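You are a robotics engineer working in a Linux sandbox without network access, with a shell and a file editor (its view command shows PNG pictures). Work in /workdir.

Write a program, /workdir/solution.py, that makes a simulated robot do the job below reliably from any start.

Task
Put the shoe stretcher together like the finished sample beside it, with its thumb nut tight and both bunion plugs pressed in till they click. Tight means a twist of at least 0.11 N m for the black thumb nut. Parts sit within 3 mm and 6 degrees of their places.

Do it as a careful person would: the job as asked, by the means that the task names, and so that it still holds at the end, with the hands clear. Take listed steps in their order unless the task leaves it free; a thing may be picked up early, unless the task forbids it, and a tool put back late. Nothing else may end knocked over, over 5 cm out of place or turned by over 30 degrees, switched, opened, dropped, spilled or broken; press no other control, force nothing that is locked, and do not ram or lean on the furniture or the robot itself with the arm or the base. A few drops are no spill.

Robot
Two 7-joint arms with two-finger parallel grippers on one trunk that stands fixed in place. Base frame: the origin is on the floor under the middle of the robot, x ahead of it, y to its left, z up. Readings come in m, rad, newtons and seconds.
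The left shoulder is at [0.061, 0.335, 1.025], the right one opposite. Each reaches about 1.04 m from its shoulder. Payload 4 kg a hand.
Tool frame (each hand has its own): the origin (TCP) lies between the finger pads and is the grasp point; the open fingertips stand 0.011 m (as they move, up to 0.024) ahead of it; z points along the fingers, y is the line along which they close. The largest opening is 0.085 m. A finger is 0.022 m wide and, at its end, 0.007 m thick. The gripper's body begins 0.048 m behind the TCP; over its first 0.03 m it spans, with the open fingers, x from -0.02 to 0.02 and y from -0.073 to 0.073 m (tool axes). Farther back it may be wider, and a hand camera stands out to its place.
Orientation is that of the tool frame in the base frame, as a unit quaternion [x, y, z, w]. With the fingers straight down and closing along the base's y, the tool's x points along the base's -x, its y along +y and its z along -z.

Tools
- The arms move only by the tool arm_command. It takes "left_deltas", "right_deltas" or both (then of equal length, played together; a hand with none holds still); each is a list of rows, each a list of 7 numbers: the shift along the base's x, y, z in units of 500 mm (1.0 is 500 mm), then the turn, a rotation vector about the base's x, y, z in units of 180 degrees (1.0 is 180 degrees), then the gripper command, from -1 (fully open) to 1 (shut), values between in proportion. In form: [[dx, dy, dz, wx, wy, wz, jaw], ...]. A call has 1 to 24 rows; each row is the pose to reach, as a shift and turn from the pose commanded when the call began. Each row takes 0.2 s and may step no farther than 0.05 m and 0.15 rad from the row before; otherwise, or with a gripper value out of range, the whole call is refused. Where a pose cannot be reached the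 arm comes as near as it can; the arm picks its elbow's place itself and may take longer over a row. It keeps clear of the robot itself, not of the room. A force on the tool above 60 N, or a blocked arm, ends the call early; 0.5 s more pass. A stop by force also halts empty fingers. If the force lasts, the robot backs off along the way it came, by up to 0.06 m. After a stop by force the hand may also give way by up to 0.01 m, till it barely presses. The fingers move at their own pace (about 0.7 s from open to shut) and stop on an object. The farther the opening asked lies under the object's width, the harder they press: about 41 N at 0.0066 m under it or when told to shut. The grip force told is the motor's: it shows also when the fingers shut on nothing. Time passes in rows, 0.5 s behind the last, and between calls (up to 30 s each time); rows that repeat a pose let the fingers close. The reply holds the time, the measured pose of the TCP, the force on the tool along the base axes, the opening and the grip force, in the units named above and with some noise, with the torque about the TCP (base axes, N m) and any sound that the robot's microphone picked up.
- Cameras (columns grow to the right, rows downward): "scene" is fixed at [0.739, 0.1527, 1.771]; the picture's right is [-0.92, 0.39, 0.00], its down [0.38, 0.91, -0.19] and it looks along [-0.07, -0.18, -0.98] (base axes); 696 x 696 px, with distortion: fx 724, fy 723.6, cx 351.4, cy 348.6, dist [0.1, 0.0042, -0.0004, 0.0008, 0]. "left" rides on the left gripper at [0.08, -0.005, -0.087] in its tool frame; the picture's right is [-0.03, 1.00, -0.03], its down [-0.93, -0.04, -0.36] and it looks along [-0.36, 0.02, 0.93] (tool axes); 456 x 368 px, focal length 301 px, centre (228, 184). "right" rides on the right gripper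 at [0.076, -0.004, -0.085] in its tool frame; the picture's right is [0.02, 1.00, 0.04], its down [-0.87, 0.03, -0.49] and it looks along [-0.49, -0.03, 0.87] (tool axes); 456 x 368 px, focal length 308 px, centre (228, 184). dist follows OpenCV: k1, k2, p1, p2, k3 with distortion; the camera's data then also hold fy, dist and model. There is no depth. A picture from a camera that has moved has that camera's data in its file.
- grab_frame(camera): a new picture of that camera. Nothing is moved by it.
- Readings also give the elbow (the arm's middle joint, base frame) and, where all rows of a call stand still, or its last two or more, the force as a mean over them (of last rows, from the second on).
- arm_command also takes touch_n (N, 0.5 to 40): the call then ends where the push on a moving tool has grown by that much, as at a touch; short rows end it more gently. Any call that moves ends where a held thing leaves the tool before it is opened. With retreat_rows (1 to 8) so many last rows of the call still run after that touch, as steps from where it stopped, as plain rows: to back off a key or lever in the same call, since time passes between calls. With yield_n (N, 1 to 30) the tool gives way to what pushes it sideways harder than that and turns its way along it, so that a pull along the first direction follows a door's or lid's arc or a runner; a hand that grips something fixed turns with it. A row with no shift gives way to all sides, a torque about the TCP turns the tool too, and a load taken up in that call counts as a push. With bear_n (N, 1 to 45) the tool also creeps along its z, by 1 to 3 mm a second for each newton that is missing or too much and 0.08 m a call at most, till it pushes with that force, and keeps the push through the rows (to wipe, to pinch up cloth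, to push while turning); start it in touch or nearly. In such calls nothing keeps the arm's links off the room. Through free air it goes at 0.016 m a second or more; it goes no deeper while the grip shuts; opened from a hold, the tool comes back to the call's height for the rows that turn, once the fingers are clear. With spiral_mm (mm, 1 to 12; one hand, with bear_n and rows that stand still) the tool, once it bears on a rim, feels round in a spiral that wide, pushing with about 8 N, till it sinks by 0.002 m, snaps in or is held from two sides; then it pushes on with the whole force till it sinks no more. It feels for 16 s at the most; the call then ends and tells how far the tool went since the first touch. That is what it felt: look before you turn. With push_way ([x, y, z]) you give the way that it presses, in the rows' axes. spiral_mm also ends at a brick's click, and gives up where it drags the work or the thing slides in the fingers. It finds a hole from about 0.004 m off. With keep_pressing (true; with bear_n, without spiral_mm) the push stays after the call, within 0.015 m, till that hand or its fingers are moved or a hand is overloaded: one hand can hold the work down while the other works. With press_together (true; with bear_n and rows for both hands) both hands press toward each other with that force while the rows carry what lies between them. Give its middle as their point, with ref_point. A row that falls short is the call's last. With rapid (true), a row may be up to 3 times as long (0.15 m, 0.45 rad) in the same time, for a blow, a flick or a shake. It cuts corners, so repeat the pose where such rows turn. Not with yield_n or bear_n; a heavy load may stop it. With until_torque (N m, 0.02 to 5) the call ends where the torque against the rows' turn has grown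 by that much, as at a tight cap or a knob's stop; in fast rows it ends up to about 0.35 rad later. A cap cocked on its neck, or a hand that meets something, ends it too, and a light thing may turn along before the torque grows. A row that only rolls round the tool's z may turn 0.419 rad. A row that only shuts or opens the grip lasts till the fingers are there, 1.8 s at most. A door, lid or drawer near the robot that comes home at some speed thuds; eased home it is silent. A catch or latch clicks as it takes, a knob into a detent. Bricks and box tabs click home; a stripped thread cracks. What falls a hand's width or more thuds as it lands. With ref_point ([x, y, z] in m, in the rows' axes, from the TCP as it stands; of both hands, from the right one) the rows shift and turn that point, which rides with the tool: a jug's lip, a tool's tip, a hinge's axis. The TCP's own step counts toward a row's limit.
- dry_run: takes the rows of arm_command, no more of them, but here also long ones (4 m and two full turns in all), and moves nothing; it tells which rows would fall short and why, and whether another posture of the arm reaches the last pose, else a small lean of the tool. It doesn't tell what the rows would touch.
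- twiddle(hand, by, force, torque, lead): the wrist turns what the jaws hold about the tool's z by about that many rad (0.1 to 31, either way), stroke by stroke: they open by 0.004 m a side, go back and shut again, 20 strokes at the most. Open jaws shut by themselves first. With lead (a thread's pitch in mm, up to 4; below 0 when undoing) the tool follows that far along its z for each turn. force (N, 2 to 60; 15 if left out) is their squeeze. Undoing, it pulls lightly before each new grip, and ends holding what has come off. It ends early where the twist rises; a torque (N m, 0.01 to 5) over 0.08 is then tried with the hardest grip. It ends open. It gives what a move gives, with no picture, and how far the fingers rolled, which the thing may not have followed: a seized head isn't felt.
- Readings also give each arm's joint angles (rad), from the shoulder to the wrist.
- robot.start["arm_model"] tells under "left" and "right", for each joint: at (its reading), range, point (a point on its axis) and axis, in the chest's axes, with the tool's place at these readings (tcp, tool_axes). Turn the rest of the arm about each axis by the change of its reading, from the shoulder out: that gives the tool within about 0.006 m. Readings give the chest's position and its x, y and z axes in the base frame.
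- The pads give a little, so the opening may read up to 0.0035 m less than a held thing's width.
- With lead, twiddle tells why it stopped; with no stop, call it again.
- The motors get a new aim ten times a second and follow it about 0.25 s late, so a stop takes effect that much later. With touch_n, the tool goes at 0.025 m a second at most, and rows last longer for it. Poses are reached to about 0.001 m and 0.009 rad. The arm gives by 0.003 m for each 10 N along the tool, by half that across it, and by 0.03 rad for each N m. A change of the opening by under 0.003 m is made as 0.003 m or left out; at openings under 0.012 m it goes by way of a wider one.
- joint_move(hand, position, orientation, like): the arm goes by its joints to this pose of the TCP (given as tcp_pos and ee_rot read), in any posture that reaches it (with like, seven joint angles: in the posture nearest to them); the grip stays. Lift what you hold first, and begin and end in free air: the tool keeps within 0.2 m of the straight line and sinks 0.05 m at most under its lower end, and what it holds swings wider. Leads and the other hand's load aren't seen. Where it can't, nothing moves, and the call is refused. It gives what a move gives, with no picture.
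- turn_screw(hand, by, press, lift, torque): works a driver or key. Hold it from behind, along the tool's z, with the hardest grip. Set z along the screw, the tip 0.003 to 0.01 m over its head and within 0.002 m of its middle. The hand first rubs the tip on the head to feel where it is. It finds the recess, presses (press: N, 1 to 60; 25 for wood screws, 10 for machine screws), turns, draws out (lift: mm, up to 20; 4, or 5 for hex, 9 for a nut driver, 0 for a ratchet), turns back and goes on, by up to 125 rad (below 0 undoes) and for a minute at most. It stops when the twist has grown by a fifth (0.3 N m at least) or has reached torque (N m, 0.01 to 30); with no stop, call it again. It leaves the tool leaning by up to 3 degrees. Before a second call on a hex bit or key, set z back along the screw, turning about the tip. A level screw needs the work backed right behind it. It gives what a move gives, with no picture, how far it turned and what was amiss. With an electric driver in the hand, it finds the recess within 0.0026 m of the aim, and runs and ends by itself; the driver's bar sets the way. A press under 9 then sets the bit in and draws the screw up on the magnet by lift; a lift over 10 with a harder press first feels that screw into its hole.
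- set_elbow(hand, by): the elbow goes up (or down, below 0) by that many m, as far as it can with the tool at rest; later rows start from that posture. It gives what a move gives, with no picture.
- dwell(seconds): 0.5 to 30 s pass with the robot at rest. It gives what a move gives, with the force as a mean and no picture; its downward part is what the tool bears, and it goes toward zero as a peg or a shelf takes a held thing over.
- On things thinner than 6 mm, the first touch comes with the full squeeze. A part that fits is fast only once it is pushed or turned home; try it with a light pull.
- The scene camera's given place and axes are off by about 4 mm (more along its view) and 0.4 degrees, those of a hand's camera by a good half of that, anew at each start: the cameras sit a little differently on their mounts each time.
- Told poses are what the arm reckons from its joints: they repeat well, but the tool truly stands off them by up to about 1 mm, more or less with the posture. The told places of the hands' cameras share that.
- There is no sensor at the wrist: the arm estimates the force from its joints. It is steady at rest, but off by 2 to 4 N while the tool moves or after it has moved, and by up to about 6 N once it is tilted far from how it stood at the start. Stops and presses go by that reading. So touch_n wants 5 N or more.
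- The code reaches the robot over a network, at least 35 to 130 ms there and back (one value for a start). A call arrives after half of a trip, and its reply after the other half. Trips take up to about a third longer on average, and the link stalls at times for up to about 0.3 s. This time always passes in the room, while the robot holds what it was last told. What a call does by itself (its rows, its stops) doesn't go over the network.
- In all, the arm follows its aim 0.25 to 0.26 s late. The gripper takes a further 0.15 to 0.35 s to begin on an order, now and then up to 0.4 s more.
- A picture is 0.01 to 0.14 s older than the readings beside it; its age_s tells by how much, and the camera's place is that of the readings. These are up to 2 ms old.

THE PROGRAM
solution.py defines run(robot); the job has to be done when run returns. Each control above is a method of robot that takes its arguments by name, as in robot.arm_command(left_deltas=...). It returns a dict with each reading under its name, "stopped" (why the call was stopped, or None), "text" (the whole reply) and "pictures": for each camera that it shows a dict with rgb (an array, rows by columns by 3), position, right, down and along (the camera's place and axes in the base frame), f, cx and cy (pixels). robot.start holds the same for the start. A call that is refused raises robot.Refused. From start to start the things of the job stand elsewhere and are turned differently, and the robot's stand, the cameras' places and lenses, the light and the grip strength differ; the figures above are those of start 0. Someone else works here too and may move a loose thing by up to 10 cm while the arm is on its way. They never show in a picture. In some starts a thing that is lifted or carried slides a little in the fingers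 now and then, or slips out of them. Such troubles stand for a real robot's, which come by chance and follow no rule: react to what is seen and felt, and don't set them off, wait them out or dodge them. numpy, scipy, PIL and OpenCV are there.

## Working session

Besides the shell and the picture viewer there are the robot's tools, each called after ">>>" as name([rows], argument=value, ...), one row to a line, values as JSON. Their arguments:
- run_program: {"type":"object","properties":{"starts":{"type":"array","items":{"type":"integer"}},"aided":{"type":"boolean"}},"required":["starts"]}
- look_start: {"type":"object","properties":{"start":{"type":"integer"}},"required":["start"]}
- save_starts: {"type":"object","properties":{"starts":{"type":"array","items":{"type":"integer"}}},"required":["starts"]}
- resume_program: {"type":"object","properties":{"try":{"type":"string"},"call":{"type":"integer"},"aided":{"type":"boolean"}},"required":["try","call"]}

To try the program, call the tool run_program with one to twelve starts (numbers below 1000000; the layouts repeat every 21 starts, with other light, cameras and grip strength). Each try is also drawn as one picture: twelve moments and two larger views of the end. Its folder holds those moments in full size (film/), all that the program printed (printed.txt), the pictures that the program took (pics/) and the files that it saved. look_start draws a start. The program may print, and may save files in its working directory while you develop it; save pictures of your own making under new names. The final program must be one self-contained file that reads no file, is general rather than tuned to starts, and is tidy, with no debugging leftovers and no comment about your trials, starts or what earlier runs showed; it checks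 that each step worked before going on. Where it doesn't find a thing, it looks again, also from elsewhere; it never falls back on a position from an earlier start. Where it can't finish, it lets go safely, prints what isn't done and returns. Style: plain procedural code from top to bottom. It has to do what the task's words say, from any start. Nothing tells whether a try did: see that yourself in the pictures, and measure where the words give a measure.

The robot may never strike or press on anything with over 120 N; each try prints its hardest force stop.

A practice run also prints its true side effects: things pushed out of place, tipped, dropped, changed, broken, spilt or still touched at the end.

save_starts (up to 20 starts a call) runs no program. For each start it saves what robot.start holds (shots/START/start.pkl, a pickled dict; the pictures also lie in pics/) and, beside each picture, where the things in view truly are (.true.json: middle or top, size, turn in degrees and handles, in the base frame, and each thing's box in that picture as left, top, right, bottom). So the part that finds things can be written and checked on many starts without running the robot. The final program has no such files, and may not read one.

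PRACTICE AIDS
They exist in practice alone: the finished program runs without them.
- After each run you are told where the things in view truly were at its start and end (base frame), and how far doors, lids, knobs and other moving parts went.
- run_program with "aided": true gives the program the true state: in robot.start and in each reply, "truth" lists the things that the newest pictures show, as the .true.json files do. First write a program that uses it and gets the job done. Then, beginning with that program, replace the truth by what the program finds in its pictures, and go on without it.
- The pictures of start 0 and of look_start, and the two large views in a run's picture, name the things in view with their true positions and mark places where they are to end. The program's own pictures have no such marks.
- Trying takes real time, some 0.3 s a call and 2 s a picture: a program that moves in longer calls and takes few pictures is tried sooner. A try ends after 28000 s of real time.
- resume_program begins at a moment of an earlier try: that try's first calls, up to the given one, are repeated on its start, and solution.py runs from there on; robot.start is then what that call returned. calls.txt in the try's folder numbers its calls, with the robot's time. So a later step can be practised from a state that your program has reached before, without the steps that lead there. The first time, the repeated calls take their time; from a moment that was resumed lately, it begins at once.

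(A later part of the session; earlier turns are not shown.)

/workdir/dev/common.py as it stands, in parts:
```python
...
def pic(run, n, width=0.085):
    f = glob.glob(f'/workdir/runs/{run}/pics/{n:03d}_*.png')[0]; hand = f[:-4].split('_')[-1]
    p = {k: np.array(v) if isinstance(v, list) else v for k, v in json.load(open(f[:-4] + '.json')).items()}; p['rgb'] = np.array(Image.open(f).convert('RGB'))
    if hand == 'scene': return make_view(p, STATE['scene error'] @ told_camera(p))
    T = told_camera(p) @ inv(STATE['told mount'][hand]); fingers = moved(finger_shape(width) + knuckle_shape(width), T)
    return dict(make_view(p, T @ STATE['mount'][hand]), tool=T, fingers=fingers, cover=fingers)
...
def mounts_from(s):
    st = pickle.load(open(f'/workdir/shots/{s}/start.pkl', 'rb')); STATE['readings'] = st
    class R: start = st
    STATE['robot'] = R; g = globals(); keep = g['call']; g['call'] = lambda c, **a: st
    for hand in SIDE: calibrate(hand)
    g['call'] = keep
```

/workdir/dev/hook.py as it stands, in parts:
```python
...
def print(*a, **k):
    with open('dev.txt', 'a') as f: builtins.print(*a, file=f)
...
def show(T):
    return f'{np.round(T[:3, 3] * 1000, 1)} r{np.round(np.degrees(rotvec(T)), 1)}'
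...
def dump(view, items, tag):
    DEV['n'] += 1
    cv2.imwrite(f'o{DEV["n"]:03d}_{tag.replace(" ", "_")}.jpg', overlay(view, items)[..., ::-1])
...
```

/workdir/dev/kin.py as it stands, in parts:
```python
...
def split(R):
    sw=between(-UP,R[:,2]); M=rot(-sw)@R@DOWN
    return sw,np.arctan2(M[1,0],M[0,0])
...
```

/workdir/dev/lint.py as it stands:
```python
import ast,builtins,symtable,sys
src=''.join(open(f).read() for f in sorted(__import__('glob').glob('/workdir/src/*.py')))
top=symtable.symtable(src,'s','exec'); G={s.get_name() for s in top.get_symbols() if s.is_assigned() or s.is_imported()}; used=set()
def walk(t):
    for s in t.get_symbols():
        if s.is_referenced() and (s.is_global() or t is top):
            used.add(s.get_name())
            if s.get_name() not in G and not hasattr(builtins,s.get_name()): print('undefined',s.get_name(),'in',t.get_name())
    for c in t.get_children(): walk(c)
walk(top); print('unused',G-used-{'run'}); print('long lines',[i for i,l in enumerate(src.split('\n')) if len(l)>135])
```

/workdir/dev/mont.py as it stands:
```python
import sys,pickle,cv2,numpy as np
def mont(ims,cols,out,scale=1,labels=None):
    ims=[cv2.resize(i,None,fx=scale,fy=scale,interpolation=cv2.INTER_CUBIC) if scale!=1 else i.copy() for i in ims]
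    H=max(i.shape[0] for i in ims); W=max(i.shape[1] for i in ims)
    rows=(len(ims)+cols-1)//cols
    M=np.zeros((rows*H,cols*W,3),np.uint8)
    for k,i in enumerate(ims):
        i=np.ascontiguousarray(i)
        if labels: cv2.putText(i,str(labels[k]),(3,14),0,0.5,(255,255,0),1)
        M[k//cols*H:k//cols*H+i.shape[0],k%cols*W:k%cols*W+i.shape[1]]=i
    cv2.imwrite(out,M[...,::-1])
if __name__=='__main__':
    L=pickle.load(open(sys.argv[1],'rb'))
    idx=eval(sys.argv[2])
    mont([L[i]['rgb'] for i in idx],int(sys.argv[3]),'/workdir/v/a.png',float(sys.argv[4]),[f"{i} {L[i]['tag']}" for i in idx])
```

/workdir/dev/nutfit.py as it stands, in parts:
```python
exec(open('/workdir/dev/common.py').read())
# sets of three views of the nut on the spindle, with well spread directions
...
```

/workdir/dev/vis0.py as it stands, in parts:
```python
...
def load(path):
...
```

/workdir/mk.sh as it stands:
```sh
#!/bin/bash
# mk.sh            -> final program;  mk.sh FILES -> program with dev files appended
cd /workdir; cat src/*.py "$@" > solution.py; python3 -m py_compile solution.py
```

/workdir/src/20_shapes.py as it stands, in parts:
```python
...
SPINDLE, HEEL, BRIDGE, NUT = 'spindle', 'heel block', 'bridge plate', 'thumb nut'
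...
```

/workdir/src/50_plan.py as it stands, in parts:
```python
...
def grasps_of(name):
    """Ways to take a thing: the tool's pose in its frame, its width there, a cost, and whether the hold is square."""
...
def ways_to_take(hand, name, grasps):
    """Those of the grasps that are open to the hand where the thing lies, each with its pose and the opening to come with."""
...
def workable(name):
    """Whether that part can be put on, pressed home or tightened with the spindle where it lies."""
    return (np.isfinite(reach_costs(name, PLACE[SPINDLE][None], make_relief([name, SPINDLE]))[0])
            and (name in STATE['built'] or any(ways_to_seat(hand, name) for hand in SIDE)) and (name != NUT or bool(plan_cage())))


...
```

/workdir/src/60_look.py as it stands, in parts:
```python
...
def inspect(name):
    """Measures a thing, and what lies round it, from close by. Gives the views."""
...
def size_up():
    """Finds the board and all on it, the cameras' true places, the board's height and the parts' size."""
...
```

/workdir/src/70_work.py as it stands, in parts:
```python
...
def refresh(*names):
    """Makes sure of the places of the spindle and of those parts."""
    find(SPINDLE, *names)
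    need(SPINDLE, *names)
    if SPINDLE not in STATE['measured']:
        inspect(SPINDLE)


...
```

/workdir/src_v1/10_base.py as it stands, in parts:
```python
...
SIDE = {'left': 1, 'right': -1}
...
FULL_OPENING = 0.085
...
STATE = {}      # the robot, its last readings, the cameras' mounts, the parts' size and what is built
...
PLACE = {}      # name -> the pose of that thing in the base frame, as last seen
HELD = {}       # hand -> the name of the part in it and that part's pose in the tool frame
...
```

View /workdir/v/a.png

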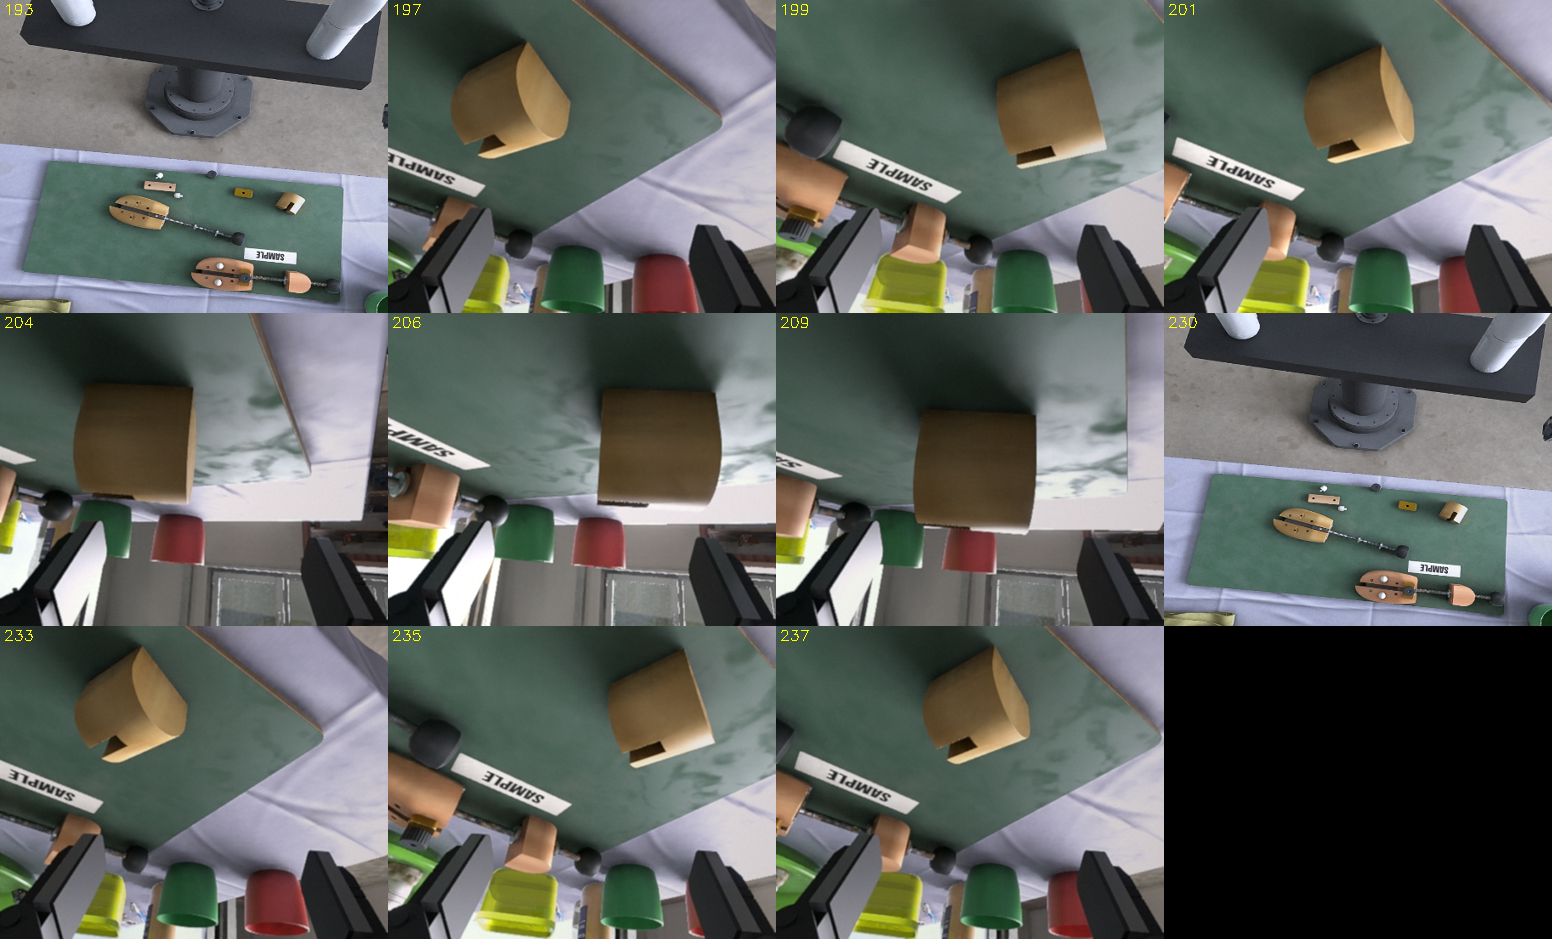

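```bash
cd /workdir && cat > solution.py <<'E'
import numpy as np
def run(robot):
    def s(r): print({k[5:]: np.round(r[k], 3).tolist() for k in r if k.startswith('left_')}, r.get('stopped'))
    s(robot.start)
    s(robot.dwell(seconds=1))
    s(robot.arm_command(left_deltas=[[0, 0, -0.004 * k, 0, 0, 0, 0.16] for k in range(1, 6)]))
    s(robot.dwell(seconds=1))
E
python3 -c "
import pickle; st=pickle.load(open('shots/511002/start.pkl','rb')); m=st['arm_model']['left']; print([j['range'] for j in (m['joints'] if 'joints' in m else m)] if 'range' not in m else m['range'])"
```

```text
[[-3.05433, 3.05433], [-2.19911, 2.19911], [-3.05433, 3.05433], [0.03491, 2.53073], [-3.05433, 3.05433], [-2.04204, 2.04204], [-3.05433, 3.05433]]
```

>>> resume_program(try="035_start511006", call=191)

```text
start 511006: the program ran to its end; ended at 370 s after 3 calls; force stops 0; side effects: st heel is still touched; picture: runs/036_start511006/film.png
truly, at the start (base frame, m): stretcher spindle middle [0.684, 0.067, 0.764], turned -98.0 degrees; long toe block middle [0.652, -0.172, 0.752], turned 91.0 degrees; short toe block middle [0.751, -0.179, 0.752], turned 45.0 degrees; brass bridge plate middle [0.57, 0.198, 0.737], turned 179.0 degrees; heel block middle [0.586, 0.401, 0.757], turned 94.0 degrees; black thumb nut middle [0.529, 0.113, 0.739], turned -75.0 degrees; white bunion plug middle [0.6, 0.044, 0.74], turned -79.0 degrees; white bunion plug middle [0.552, -0.019, 0.74], turned 139.0 degrees; stretcher work board middle [0.693, 0.083, 0.732], turned -86.0 degrees; finished sample stretcher middle [0.798, 0.28, 0.765], turned -86.0 degrees
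truly, at the end (base frame, m): stretcher spindle middle [0.684, 0.066, 0.764], turned -98.0 degrees; long toe block middle [0.692, -0.046, 0.756], turned -98.0 degrees; short toe block middle [0.645, -0.035, 0.756], turned -98.0 degrees; brass bridge plate middle [0.57, 0.198, 0.737], turned 179.0 degrees; heel block middle [0.578, 0.312, 0.756], turned 153.0 degrees; black thumb nut middle [0.529, 0.113, 0.739], turned -75.0 degrees; white bunion plug middle [0.606, 0.045, 0.74], turned 1.0 degrees; white bunion plug middle [0.556, -0.014, 0.74], turned 54.0 degrees; finished sample stretcher middle [0.798, 0.28, 0.765], turned -86.0 degrees; stretcher work board middle [0.693, 0.083, 0.732], turned -86.0 degrees; green brush pot middle [0.824, 0.556, 0.761], turned 118.0 degrees
{'tcp_pos': [0.573, 0.299, 0.782], 'ee_rot': [-0.518, 0.768, 0.209, 0.313], 'ft_force': [0.4, 2.7, 2.6], 'ft_torque': [-0.45, 0.4, -0.19], 'gripper_width': 0.048, 'finger_force': 28.1, 'joint angles': [0.473, 0.925, -0.024, 1.707, 1.054, 0.951, 0.63], 'elbow': [0.362, 0.182, 1.278]} None
{'tcp_pos': [0.573, 0.299, 0.782], 'ee_rot': [-0.518, 0.768, 0.209, 0.313], 'ft_force': [0.7, 2.9, 3.3], 'mean force': [0.73, 2.77, 3.34], 'ft_torque': [-0.47, 0.38, -0.19], 'gripper_width': 0.048, 'finger_force': 28.0, 'joint angles': [0.473, 0.925, -0.024, 1.707, 1.054, 0.951, 0.63], 'elbow': [0.362, 0.182, 1.278]} None
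{'tcp_pos': [0.573, 0.299, 0.781], 'ee_rot': [-0.518, 0.766, 0.211, 0.317], 'ft_force': [-4.1, 2.8, 20.1], 'ft_torque': [-0.3, 0.49, -0.19], 'gripper_width': 0.049, 'finger_force': 27.8, 'joint angles': [0.48, 0.932, -0.021, 1.703, 1.056, 0.958, 0.621], 'elbow': [0.362, 0.179, 1.276]} None
{'tcp_pos': [0.573, 0.299, 0.781], 'ee_rot': [-0.518, 0.765, 0.212, 0.318], 'ft_force': [-4.1, 2.8, 19.7], 'mean force': [-3.98, 2.76, 19.8], 'ft_torque': [-0.23, 0.55, -0.29], 'gripper_width': 0.049, 'finger_force': 27.6, 'joint angles': [0.482, 0.934, -0.019, 1.702, 1.056, 0.96, 0.62], 'elbow': [0.362, 0.178, 1.275]} None
```

```bash
cd /workdir && ./mk.sh && python3 dev/lint.py
```

```text
unused set()
long lines []
```

>>> run_program(starts=[620001,620002,620003,620004,620005,620006,620007,620008,620009,620010,620011,620012])

```text
start 620001: the program ran to its end; ended at 1176 s after 551 calls; force stops 0; side effects: none; picture: runs/037_start620001/film.png
truly, at the start (base frame, m): stretcher spindle middle [0.684, -0.015, 0.765], turned -99.0 degrees; long toe block middle [0.618, -0.277, 0.753], turned 62.0 degrees; short toe block middle [0.746, -0.253, 0.753], turned -24.0 degrees; brass bridge plate middle [0.548, 0.14, 0.737], turned -179.0 degrees; heel block middle [0.59, 0.282, 0.758], turned -131.0 degrees; black thumb nut middle [0.508, 0.007, 0.739], turned -124.0 degrees; white bunion plug middle [0.615, -0.111, 0.74], turned -131.0 degrees; white bunion plug middle [0.521, -0.191, 0.74], turned 56.0 degrees; stretcher work board middle [0.675, 0.012, 0.732], turned -86.0 degrees
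truly, at the end (base frame, m): stretcher spindle middle [0.663, 0.094, 0.765], turned -98.0 degrees; long toe block middle [0.672, -0.023, 0.757], turned -98.0 degrees; short toe block middle [0.624, -0.012, 0.757], turned -97.0 degrees; brass bridge plate middle [0.655, 0.031, 0.782], turned -97.0 degrees; heel block middle [0.671, 0.157, 0.758], turned -98.0 degrees; black thumb nut middle [0.655, 0.031, 0.793], turned 140.0 degrees; white bunion plug middle [0.624, -0.024, 0.769], turned -29.0 degrees; white bunion plug middle [0.669, -0.03, 0.768], turned -28.0 degrees
truly, parts that move: white left trainer tongue turns from 0 (shut) to 150 (open) degrees: 139.3 at the start, 139.3 to 139.3 on the way, 139.3 at the end
The long toe block is in its place.
The short toe block is in its place.
The heel block is in its place.
The bridge plate is in its place.
The thumb nut is in its place.
The thumb nut stands a twist of 0.26 N m.
The first plug has clicked home.
The second plug has clicked home.
The shoe stretcher is put together.

start 620002: the program ran to its end; ended at 1267 s after 621 calls; force stops 0; side effects: none; picture: runs/037_start620002/film.png
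truly, at the start (base frame, m): stretcher spindle middle [0.666, -0.103, 0.769], turned -89.0 degrees; long toe block middle [0.674, -0.363, 0.757], turned 160.0 degrees; short toe block middle [0.551, -0.366, 0.757], turned 101.0 degrees; brass bridge plate middle [0.558, 0.038, 0.742], turned -174.0 degrees; heel block middle [0.607, 0.156, 0.762], turned -177.0 degrees; black thumb nut middle [0.526, -0.076, 0.744], turned 1.0 degrees; white bunion plug middle [0.468, -0.111, 0.734], turned 122.0 degrees; white bunion plug middle [0.458, -0.211, 0.734], turned 71.0 degrees; stretcher work board middle [0.661, -0.092, 0.737], turned -96.0 degrees; finished sample stretcher middle [0.798, 0.084, 0.77], turned -96.0 degrees
truly, at the end (base frame, m): stretcher spindle middle [0.667, -0.101, 0.769], turned -89.0 degrees; long toe block middle [0.692, -0.211, 0.761], turned -89.0 degrees; short toe block middle [0.644, -0.207, 0.761], turned -90.0 degrees; brass bridge plate middle [0.667, -0.162, 0.785], turned 91.0 degrees; heel block middle [0.666, -0.041, 0.762], turned -89.0 degrees; black thumb nut middle [0.667, -0.162, 0.796], turned -54.0 degrees; white bunion plug middle [0.647, -0.218, 0.772], turned -112.0 degrees; white bunion plug middle [0.69, -0.217, 0.772], turned -131.0 degrees
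truly, parts that move: white left trainer tongue turns from 0 (shut) to 150 (open) degrees: 114.5 at the start, 114.5 to 114.5 on the way, 114.5 at the end
long toe block: the long toe block has slipped out of the right hand
The long toe block is in its place.
short toe block: the short toe block has slipped out of the right hand
The short toe block is in its place.
The heel block is in its place.
The bridge plate is in its place.
The thumb nut is in its place.
The thumb nut stands a twist of 0.30 N m.
The first plug has clicked home.
The second plug has clicked home.
The shoe stretcher is put together.

start 620003: the program ran to its end; ended at 1303 s after 615 calls; force stops 0; side effects: none; picture: runs/037_start620003/film.png
truly, at the start (base frame, m): stretcher spindle middle [0.756, -0.183, 0.76], turned -99.0 degrees; long toe block middle [0.765, -0.422, 0.748], turned 58.0 degrees; short toe block middle [0.657, -0.415, 0.748], turned 27.0 degrees; brass bridge plate middle [0.667, 0.022, 0.732], turned 172.0 degrees; heel block middle [0.748, 0.122, 0.753], turned -33.0 degrees; black thumb nut middle [0.579, -0.097, 0.723], turned 124.0 degrees; white bunion plug middle [0.598, -0.136, 0.736], turned -87.0 degrees; white bunion plug middle [0.562, -0.255, 0.724], turned -133.0 degrees
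truly, at the end (base frame, m): stretcher spindle middle [0.693, -0.184, 0.76], turned -93.0 degrees; long toe block middle [0.711, -0.297, 0.752], turned -93.0 degrees; short toe block middle [0.663, -0.291, 0.752], turned -93.0 degrees; brass bridge plate middle [0.69, -0.246, 0.776], turned 87.0 degrees; heel block middle [0.695, -0.122, 0.753], turned -93.0 degrees; black thumb nut middle [0.69, -0.246, 0.787], turned 118.0 degrees; white bunion plug middle [0.665, -0.302, 0.763], turned -164.0 degrees; white bunion plug middle [0.709, -0.304, 0.763], turned -113.0 degrees
truly, parts that move: white left trainer tongue turns from 0 (shut) to 150 (open) degrees: 117.1 at the start, 117.1 to 117.1 on the way, 117.1 at the end
long toe block: the long toe block is not where it seemed to be
long toe block: the long toe block is nowhere to be seen
The long toe block is in its place.
The short toe block is in its place.
The heel block is in its place.
The bridge plate is in its place.
The thumb nut is in its place.
The thumb nut stands a twist of 0.30 N m.
The first plug has clicked home.
second plug: the second plug has slid in the fingers
The second plug has clicked home.
The shoe stretcher is put together.

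start 620004: the program ran to its end; ended at 1182 s after 614 calls; force stops 0; side effects: none; picture: runs/037_start620004/film.png
truly, at the start (base frame, m): stretcher spindle middle [0.749, 0.02, 0.766], turned -90.0 degrees; long toe block middle [0.783, -0.242, 0.754], turned 47.0 degrees; short toe block middle [0.687, -0.264, 0.754], turned -124.0 degrees; brass bridge plate middle [0.632, 0.167, 0.739], turned 93.0 degrees; heel block middle [0.643, 0.321, 0.759], turned -108.0 degrees; black thumb nut middle [0.597, 0.091, 0.741], turned -158.0 degrees; white bunion plug middle [0.61, -0.013, 0.742], turned -176.0 degrees; white bunion plug middle [0.66, -0.172, 0.742], turned -24.0 degrees; stretcher work board middle [0.735, 0.017, 0.733], turned -89.0 degrees; finished sample stretcher middle [0.851, 0.207, 0.767], turned -89.0 degrees
truly, at the end (base frame, m): stretcher spindle middle [0.698, 0.022, 0.766], turned -97.0 degrees; long toe block middle [0.709, -0.09, 0.758], turned -97.0 degrees; short toe block middle [0.662, -0.08, 0.758], turned -97.0 degrees; brass bridge plate middle [0.691, -0.038, 0.781], turned 83.0 degrees; heel block middle [0.706, 0.082, 0.759], turned -97.0 degrees; black thumb nut middle [0.691, -0.038, 0.792], turned -31.0 degrees; white bunion plug middle [0.663, -0.092, 0.768], turned -41.0 degrees; white bunion plug middle [0.706, -0.096, 0.768], turned -47.0 degrees
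truly, parts that move: white left trainer tongue turns from 0 (shut) to 150 (open) degrees: 105.2 at the start, 105.2 to 105.2 on the way, 105.2 at the end
The long toe block is in its place.
The short toe block is in its place.
The heel block is in its place.
The bridge plate is in its place.
The thumb nut is in its place.
The thumb nut stands a twist of 0.24 N m.
The first plug has clicked home.
The second plug has clicked home.
The shoe stretcher is put together.

start 620005: the program ran to its end; ended at 1161 s after 554 calls; force stops 0; side effects: none; picture: runs/037_start620005/film.png
truly, at the start (base frame, m): stretcher spindle middle [0.746, -0.082, 0.758], turned -105.0 degrees; long toe block middle [0.762, -0.333, 0.746], turned 61.0 degrees; short toe block middle [0.663, -0.312, 0.746], turned -82.0 degrees; brass bridge plate middle [0.643, 0.095, 0.731], turned 176.0 degrees; heel block middle [0.695, 0.202, 0.751], turned 44.0 degrees; black thumb nut middle [0.709, 0.054, 0.733], turned -84.0 degrees; white bunion plug middle [0.652, -0.069, 0.734], turned 151.0 degrees; white bunion plug middle [0.657, -0.189, 0.734], turned -132.0 degrees; stretcher work board middle [0.752, -0.061, 0.725], turned -95.0 degrees
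truly, at the end (base frame, m): stretcher spindle middle [0.745, -0.086, 0.758], turned -105.0 degrees; long toe block middle [0.738, -0.2, 0.75], turned -105.0 degrees; short toe block middle [0.694, -0.182, 0.75], turned -105.0 degrees; brass bridge plate middle [0.728, -0.145, 0.774], turned 75.0 degrees; heel block middle [0.76, -0.027, 0.751], turned -105.0 degrees; black thumb nut middle [0.728, -0.145, 0.785], turned -170.0 degrees; white bunion plug middle [0.734, -0.205, 0.76], turned -162.0 degrees; white bunion plug middle [0.693, -0.194, 0.761], turned -161.0 degrees
truly, parts that move: white left trainer tongue turns from 0 (shut) to 150 (open) degrees: 132 at the start, 132 to 132 on the way, 132 at the end
The long toe block is in its place.
The short toe block is in its place.
The heel block is in its place.
The bridge plate is in its place.
The thumb nut is in its place.
The thumb nut stands a twist of 0.23 N m.
The first plug has clicked home.
The second plug has clicked home.
The shoe stretcher is put together.

start 620006: the program ran to its end; ended at 1409 s after 679 calls; force stops 0; side effects: none; picture: runs/037_start620006/film.png
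truly, at the start (base frame, m): stretcher spindle middle [0.725, -0.059, 0.76], turned -97.0 degrees; long toe block middle [0.774, -0.348, 0.748], turned 160.0 degrees; short toe block middle [0.626, -0.294, 0.748], turned 105.0 degrees; brass bridge plate middle [0.632, 0.119, 0.732], turned 173.0 degrees; heel block middle [0.764, 0.195, 0.753], turned -134.0 degrees; black thumb nut middle [0.595, 0.086, 0.734], turned -2.0 degrees; white bunion plug middle [0.575, -0.064, 0.735], turned -106.0 degrees; white bunion plug middle [0.585, -0.121, 0.735], turned 62.0 degrees
truly, at the end (base frame, m): stretcher spindle middle [0.725, -0.06, 0.76], turned -97.0 degrees; long toe block middle [0.734, -0.176, 0.752], turned -97.0 degrees; short toe block middle [0.686, -0.165, 0.752], turned -97.0 degrees; brass bridge plate middle [0.717, -0.122, 0.776], turned 83.0 degrees; heel block middle [0.732, 0.003, 0.753], turned -97.0 degrees; black thumb nut middle [0.717, -0.122, 0.788], turned 154.0 degrees; white bunion plug middle [0.731, -0.183, 0.762], turned -149.0 degrees; white bunion plug middle [0.687, -0.177, 0.763], turned -154.0 degrees
truly, parts that move: white left trainer tongue turns from 0 (shut) to 150 (open) degrees: 126.7 at the start, 126.7 to 126.7 on the way, 126.7 at the end
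long toe block: the long toe block is not where it seemed to be
long toe block: the long toe block is nowhere to be seen
The long toe block is in its place.
short toe block: the short toe block has slipped out of the right hand
short toe block: the short toe block is not on the spindle
The short toe block is in its place.
The heel block is in its place.
The bridge plate is in its place.
The thumb nut is in its place.
The thumb nut stands a twist of 0.39 N m.
The first plug has clicked home.
The second plug has clicked home.
The shoe stretcher is put together.

start 620007: the program ran to its end; ended at 366 s after 188 calls; force stops 0; side effects: none; picture: runs/037_start620007/film.png
truly, at the start (base frame, m): stretcher spindle middle [0.738, 0.176, 0.763], turned -87.0 degrees; long toe block middle [0.701, -0.09, 0.751], turned 116.0 degrees; short toe block middle [0.848, -0.096, 0.751], turned -19.0 degrees; brass bridge plate middle [0.635, 0.291, 0.734], turned -170.0 degrees; heel block middle [0.58, 0.166, 0.755], turned 82.0 degrees; black thumb nut middle [0.596, 0.321, 0.737], turned -65.0 degrees; white bunion plug middle [0.671, 0.153, 0.738], turned 115.0 degrees; white bunion plug middle [0.601, 0.093, 0.738], turned -119.0 degrees
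truly, at the end (base frame, m): stretcher spindle middle [0.796, 0.251, 0.763], turned -87.0 degrees; long toe block middle [0.701, -0.055, 0.751], turned 15.0 degrees; short toe block middle [0.848, -0.096, 0.751], turned -19.0 degrees; brass bridge plate middle [0.635, 0.291, 0.734], turned -170.0 degrees; heel block middle [0.58, 0.166, 0.755], turned 82.0 degrees; black thumb nut middle [0.596, 0.321, 0.737], turned -65.0 degrees; white bunion plug middle [0.664, 0.155, 0.738], turned 161.0 degrees; white bunion plug middle [0.602, 0.087, 0.738], turned -78.0 degrees
truly, parts that move: white left trainer tongue turns from 0 (shut) to 150 (open) degrees: 100.2 at the start, 100.2 to 100.2 on the way, 100.2 at the end
long toe block: the long toe block has slipped out of the left hand
long toe block: the long toe block has slipped out of the left hand
long toe block: there is no room to fit the long toe block
long toe block: there is no room to fit the long toe block
long toe block: there is no room to fit the long toe block
long toe block: there is no room to fit the long toe block
long toe block: there is no room to fit the long toe block
long toe block: there is no room to fit the long toe block
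long toe block: there is no room to fit the long toe block
long toe block: there is no room to fit the long toe block
long toe block: there is no room to fit the long toe block
Not done: long toe block, short toe block, heel block, bridge plate, thumb nut, tightening, first plug, second plug

start 620008: the program ran to its end; ended at 2987 s after 1350 calls; force stops 0; side effects: st plug1 on the floor; picture: runs/037_start620008/film.png
truly, at the start (base frame, m): stretcher spindle middle [0.678, -0.086, 0.757], turned -87.0 degrees; long toe block middle [0.768, -0.145, 0.745], turned -86.0 degrees; short toe block middle [0.886, -0.145, 0.745], turned 52.0 degrees; brass bridge plate middle [0.66, 0.272, 0.729], turned -26.0 degrees; heel block middle [0.685, 0.35, 0.75], turned 117.0 degrees; black thumb nut middle [0.614, 0.236, 0.72], turned 45.0 degrees; white bunion plug middle [0.627, 0.115, 0.724], turned 175.0 degrees; white bunion plug middle [0.728, 0.075, 0.733], turned -44.0 degrees; stretcher work board middle [0.81, 0.152, 0.724], turned -83.0 degrees
truly, at the end (base frame, m): stretcher spindle middle [0.69, -0.085, 0.757], turned -81.0 degrees; long toe block middle [0.732, -0.193, 0.749], turned -81.0 degrees; short toe block middle [0.682, -0.197, 0.749], turned -81.0 degrees; brass bridge plate middle [0.7, -0.147, 0.774], turned -81.0 degrees; heel block middle [0.68, -0.024, 0.75], turned -81.0 degrees; black thumb nut middle [0.699, -0.147, 0.785], turned -6.0 degrees; white bunion plug middle [0.73, -0.201, 0.76], turned -167.0 degrees
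truly, parts that move: white left trainer tongue turns from 0 (shut) to 150 (open) degrees: 133.1 at the start, 133.1 to 133.1 on the way, 133.1 at the end; water sprayer trigger turns from 0 (shut) to 24 (open) degrees: -0 at the start, -0 to -0 on the way, -0 at the end
The long toe block is in its place.
short toe block: the short toe block is not where it seemed to be
short toe block: the short toe block is nowhere to be seen
short toe block: the short toe block is not where it seemed to be
The short toe block is in its place.
The heel block is in its place.
The bridge plate is in its place.
The thumb nut is in its place.
The thumb nut stands a twist of 0.24 N m.
The first plug has clicked home.
second plug: the second plug is not on the spindle
second plug: the second plug is not where it seemed to be
second plug: the second plug is not where it seemed to be
second plug: the second plug is not where it seemed to be
second plug: the second plug is not where it seemed to be
second plug: the second plug is not where it seemed to be
second plug: the second plug is not where it seemed to be
second plug: the second plug is not where it seemed to be
second plug: the second plug is not where it seemed to be
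second plug: the second plug is not where it seemed to be
second plug: the second plug is not where it seemed to be
Not done: second plug

start 620009: the program ran to its end; ended at 1050 s after 508 calls; force stops 0; side effects: none; picture: runs/037_start620009/film.png
truly, at the start (base frame, m): stretcher spindle middle [0.723, -0.017, 0.753], turned -95.0 degrees; long toe block middle [0.767, -0.287, 0.741], turned 76.0 degrees; short toe block middle [0.657, -0.277, 0.741], turned -75.0 degrees; brass bridge plate middle [0.606, 0.139, 0.726], turned -7.0 degrees; heel block middle [0.69, 0.201, 0.746], turned 144.0 degrees; black thumb nut middle [0.54, -0.023, 0.723], turned -165.0 degrees; white bunion plug middle [0.601, -0.04, 0.734], turned 51.0 degrees; white bunion plug middle [0.565, -0.179, 0.729], turned 171.0 degrees; stretcher work board middle [0.716, 0.014, 0.72], turned -91.0 degrees; finished sample stretcher middle [0.839, 0.203, 0.754], turned -91.0 degrees
truly, at the end (base frame, m): stretcher spindle middle [0.723, -0.02, 0.753], turned -95.0 degrees; long toe block middle [0.738, -0.133, 0.745], turned -95.0 degrees; short toe block middle [0.69, -0.124, 0.745], turned -95.0 degrees; brass bridge plate middle [0.718, -0.081, 0.769], turned -96.0 degrees; heel block middle [0.728, 0.04, 0.746], turned -95.0 degrees; black thumb nut middle [0.718, -0.081, 0.78], turned 80.0 degrees; white bunion plug middle [0.691, -0.136, 0.755], turned 27.0 degrees; white bunion plug middle [0.735, -0.139, 0.756], turned -150.0 degrees
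truly, parts that move: white left trainer tongue turns from 0 (shut) to 150 (open) degrees: 142.9 at the start, 142.9 to 142.9 on the way, 142.9 at the end
The long toe block is in its place.
The short toe block is in its place.
The heel block is in its place.
The bridge plate is in its place.
The thumb nut is in its place.
The thumb nut stands a twist of 0.27 N m.
The first plug has clicked home.
The second plug has clicked home.
The shoe stretcher is put together.

start 620010: the program ran to its end; ended at 1304 s after 637 calls; force stops 0; side effects: none; picture: runs/037_start620010/film.png
truly, at the start (base frame, m): stretcher spindle middle [0.75, -0.1, 0.754], turned -73.0 degrees; long toe block middle [0.788, -0.344, 0.742], turned 75.0 degrees; short toe block middle [0.696, -0.31, 0.742], turned -96.0 degrees; brass bridge plate middle [0.625, 0.088, 0.727], turned -170.0 degrees; heel block middle [0.548, 0.046, 0.736], turned 164.0 degrees; black thumb nut middle [0.621, 0.025, 0.729], turned -2.0 degrees; white bunion plug middle [0.588, -0.058, 0.73], turned 44.0 degrees; white bunion plug middle [0.604, -0.113, 0.73], turned 19.0 degrees; stretcher work board middle [0.74, -0.052, 0.722], turned -90.0 degrees
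truly, at the end (base frame, m): stretcher spindle middle [0.694, -0.049, 0.754], turned -93.0 degrees; long toe block middle [0.712, -0.16, 0.746], turned -93.0 degrees; short toe block middle [0.665, -0.153, 0.746], turned -93.0 degrees; brass bridge plate middle [0.691, -0.109, 0.769], turned 87.0 degrees; heel block middle [0.697, 0.011, 0.747], turned -93.0 degrees; black thumb nut middle [0.691, -0.109, 0.78], turned -111.0 degrees; white bunion plug middle [0.709, -0.166, 0.756], turned -38.0 degrees; white bunion plug middle [0.667, -0.164, 0.756], turned -61.0 degrees
truly, parts that move: white left trainer tongue turns from 0 (shut) to 150 (open) degrees: 143.5 at the start, 143.5 to 143.5 on the way, 143.5 at the end
The long toe block is in its place.
The short toe block is in its place.
The heel block is in its place.
The bridge plate is in its place.
The thumb nut is in its place.
The thumb nut stands a twist of 0.25 N m.
The first plug has clicked home.
The second plug has clicked home.
The shoe stretcher is put together.

start 620011: the program ran to its end; ended at 1200 s after 576 calls; force stops 0; side effects: none; picture: runs/037_start620011/film.png
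truly, at the start (base frame, m): stretcher spindle middle [0.697, -0.071, 0.754], turned -100.0 degrees; long toe block middle [0.596, -0.347, 0.742], turned 91.0 degrees; short toe block middle [0.707, -0.338, 0.742], turned -107.0 degrees; brass bridge plate middle [0.587, 0.072, 0.727], turned 173.0 degrees; heel block middle [0.595, 0.165, 0.747], turned 100.0 degrees; black thumb nut middle [0.536, 0.042, 0.729], turned -32.0 degrees; white bunion plug middle [0.571, -0.075, 0.73], turned -60.0 degrees; white bunion plug middle [0.496, -0.199, 0.719], turned 106.0 degrees; stretcher work board middle [0.686, -0.066, 0.722], turned -95.0 degrees; finished sample stretcher middle [0.82, 0.113, 0.755], turned -95.0 degrees
truly, at the end (base frame, m): stretcher spindle middle [0.696, -0.07, 0.754], turned -100.0 degrees; long toe block middle [0.7, -0.184, 0.746], turned -100.0 degrees; short toe block middle [0.654, -0.171, 0.746], turned -100.0 degrees; brass bridge plate middle [0.685, -0.13, 0.77], turned 79.0 degrees; heel block middle [0.706, -0.01, 0.747], turned -100.0 degrees; black thumb nut middle [0.685, -0.131, 0.781], turned 53.0 degrees; white bunion plug middle [0.696, -0.19, 0.757], turned -153.0 degrees; white bunion plug middle [0.654, -0.183, 0.757], turned -111.0 degrees
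truly, parts that move: white left trainer tongue turns from 0 (shut) to 150 (open) degrees: 146.7 at the start, 146.7 to 146.7 on the way, 146.7 at the end
The long toe block is in its place.
The short toe block is in its place.
heel block: the heel block has been moved
The heel block is in its place.
The bridge plate is in its place.
The thumb nut is in its place.
The thumb nut stands a twist of 0.31 N m.
The first plug has clicked home.
The second plug has clicked home.
The shoe stretcher is put together.

start 620012: the program ran to its end; ended at 1283 s after 637 calls; force stops 0; side effects: none; picture: runs/037_start620012/film.png
truly, at the start (base frame, m): stretcher spindle middle [0.686, 0.087, 0.768], turned -69.0 degrees; long toe block middle [0.637, -0.16, 0.756], turned 33.0 degrees; short toe block middle [0.755, -0.165, 0.756], turned -166.0 degrees; brass bridge plate middle [0.551, 0.247, 0.74], turned -21.0 degrees; heel block middle [0.68, 0.433, 0.761], turned -138.0 degrees; black thumb nut middle [0.532, 0.172, 0.743], turned -61.0 degrees; white bunion plug middle [0.548, 0.029, 0.744], turned -36.0 degrees; white bunion plug middle [0.534, -0.036, 0.744], turned 12.0 degrees; stretcher work board middle [0.686, 0.127, 0.735], turned -88.0 degrees; finished sample stretcher middle [0.801, 0.326, 0.769], turned -88.0 degrees
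truly, at the end (base frame, m): stretcher spindle middle [0.647, -0.028, 0.768], turned -89.0 degrees; long toe block middle [0.674, -0.142, 0.76], turned -89.0 degrees; short toe block middle [0.625, -0.138, 0.76], turned -89.0 degrees; brass bridge plate middle [0.648, -0.091, 0.785], turned 91.0 degrees; heel block middle [0.645, 0.033, 0.761], turned -89.0 degrees; black thumb nut middle [0.648, -0.091, 0.796], turned 67.0 degrees; white bunion plug middle [0.628, -0.149, 0.771], turned -125.0 degrees; white bunion plug middle [0.672, -0.148, 0.771], turned -156.0 degrees
truly, parts that move: white left trainer tongue turns from 0 (shut) to 150 (open) degrees: 133.8 at the start, 133.8 to 133.8 on the way, 133.8 at the end
The long toe block is in its place.
The short toe block is in its place.
The heel block is in its place.
The bridge plate is in its place.
The thumb nut is in its place.
The thumb nut stands a twist of 0.31 N m.
The first plug has clicked home.
The second plug has clicked home.
The shoe stretcher is put together.
```

```bash
cd /workdir; cmp solution.py runs/037_start620001/solution.py && echo same; ls runs/037_start620007 runs/037_start620007/pics | grep -v json | tr '\n' ' '
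```

```text
same
runs/037_start620007: calls.txt film film.png pics printed.txt solution.py  runs/037_start620007/pics: 000_left.png 000_right.png 000_scene.png 002_left.png 005_right.png 006_scene.png 007_scene.png 010_left.png 012_left.png 014_left.png 017_scene.png 018_scene.png 019_scene.png 020_scene.png 022_right.png 025_right.png 027_right.png 030_right.png 032_right.png 056_scene.png 060_right.png 062_right.png 064_right.png 071_left.png 073_left.png 075_left.png 088_left.png 095_scene.png 097_right.png 099_right.png 101_right.png 109_left.png 111_left.png 113_left.png 132_scene.png 135_left.png 137_left.png 139_left.png 143_right.png 145_right.png 147_right.png 150_scene.png 152_right.png 154_right.png 156_right.png 159_scene.png 161_right.png 163_right.png 165_right.png 168_scene.png 170_right.png 172_right.png 174_right.png 177_scene.png 179_right.png 181_right.png 183_right.png 185_scene.png 187_right.png 189_right.png 191_right.png 193_scene.png 195_right.png 197_right.png 199_right.png 201_scene.png 203_right.png 205_right.png 207_right.png 209_scene.png 211_right.png 213_right.png 215_right.png 
```

View /workdir/runs/037_start620007/film.png

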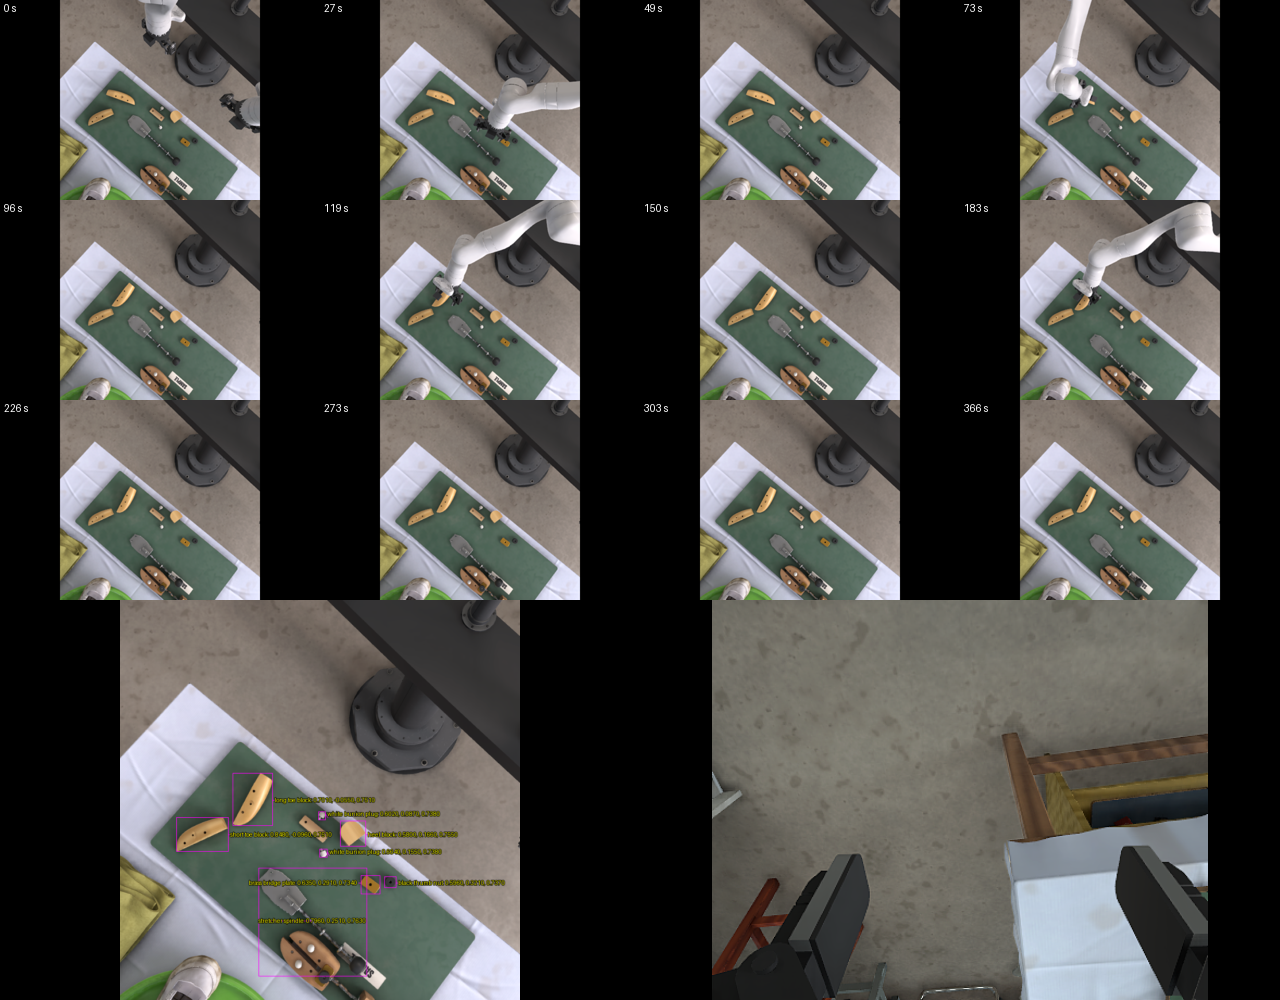

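>>> save_starts(starts=[620003,620006,620007,620008])

```text
shots/620003: start.pkl, pics/000_scene.true.json, pics/000_right.true.json, pics/000_left.true.json
shots/620006: start.pkl, pics/000_scene.true.json, pics/000_right.true.json, pics/000_left.true.json
shots/620007: start.pkl, pics/000_scene.true.json, pics/000_right.true.json, pics/000_left.true.json
shots/620008: start.pkl, pics/000_scene.true.json, pics/000_right.true.json, pics/000_left.true.json
```

```bash
cd /workdir && cat >> dev/common.py <<'E'
def replay(run):
    """Feeds a run's recorded pictures, in order, to the looking functions; does the survey."""
    g = globals(); start = int(run.split('start')[1])
    STATE.update({'opening': dict.fromkeys(SIDE, FULL_OPENING), 'mount': {}, 'told mount': {}, 'built': [], 'measured': set(), 'tumbled': set(), 'last seen': {}, 'not at': {}, 'failed grasps': [], 'bare ends': set(), 'clicked': False})
    mounts_from(start)
    files = sorted((int(f.split('/')[-1].split('_')[0]), f[:-4].split('_')[-1]) for f in glob.glob(f'/workdir/runs/{run}/pics/*.png'))
    Q = g['QUEUE'] = [f for f in files if f[0]][2:]
    def nxt(scene):
        n, cam = Q.pop(0); assert (cam == 'scene') == scene, (n, cam); g['LAST'] = n; return pic(run, n)
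    g.update(park=lambda h: None, calibrate=lambda h: None, travel=lambda *a: None, nearer_hand=lambda p: 'right', vantage=lambda *a: None,
             scene_view=lambda: nxt(True), look=lambda h: nxt(False), views_round=lambda *a: [nxt(False) for _ in range(3)])
    size_up()
def skip_to(n):
    while QUEUE[0][0] < n: QUEUE.pop(0)
E
cat > /tmp/t5.py <<'E'
exec(open('/workdir/dev/common.py').read())
replay('037_start620007'); skip_to(132); name='long toe block'; STATE['tumbled'].add(name)
refresh(name); inspect(name)
for n in PLACE: print(n,show(PLACE[n]))
pickle.dump(({k: v for k, v in STATE.items() if k not in ('robot', 'readings')}, PLACE, HELD), open('runs/037_start620007/state0130.pkl','wb'))
print(workable(name), {h:len(ways_to_take(h,SPINDLE,grasps_of(SPINDLE))) for h in SIDE})
E
python3 /tmp/t5.py
```

```text
board [748.3 193.6 730.6] r[  0.    0.  -84.1]
sample [855.4 353.9 730.6] r[ -0.   -0.  -83.8]
label [786.2 410.4 730.6] r[ -0.  -0. -84.]
short toe block [862.3 -90.3 730.6] r[ -0.   -0.  -19.2]
heel block [581.4 166.1 730.6] r[ 0.   0.  82.3]
holder [639.9  97.3 730.6] r[ -0.    0.  -84.2]
bridge plate [636.2 292.  730.6] r[ 0.  -0.   8.9]
thumb nut [597.2 320.6 730.6] r[ -0.   -0.  -84.4]
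first plug [670.8 150.2 738.6] r[-60.6  74.4  60.6]
second plug [605.1  93.8 738.6] r[ 121.5   11.6 -121.5]
spindle [800.1 188.7 730.8] r[  0.   -0.  -87.2]
long toe block [709.2 -64.4 731.3] r[ 0.  -0.  14.9]
False {'left': 0, 'right': 0}
```

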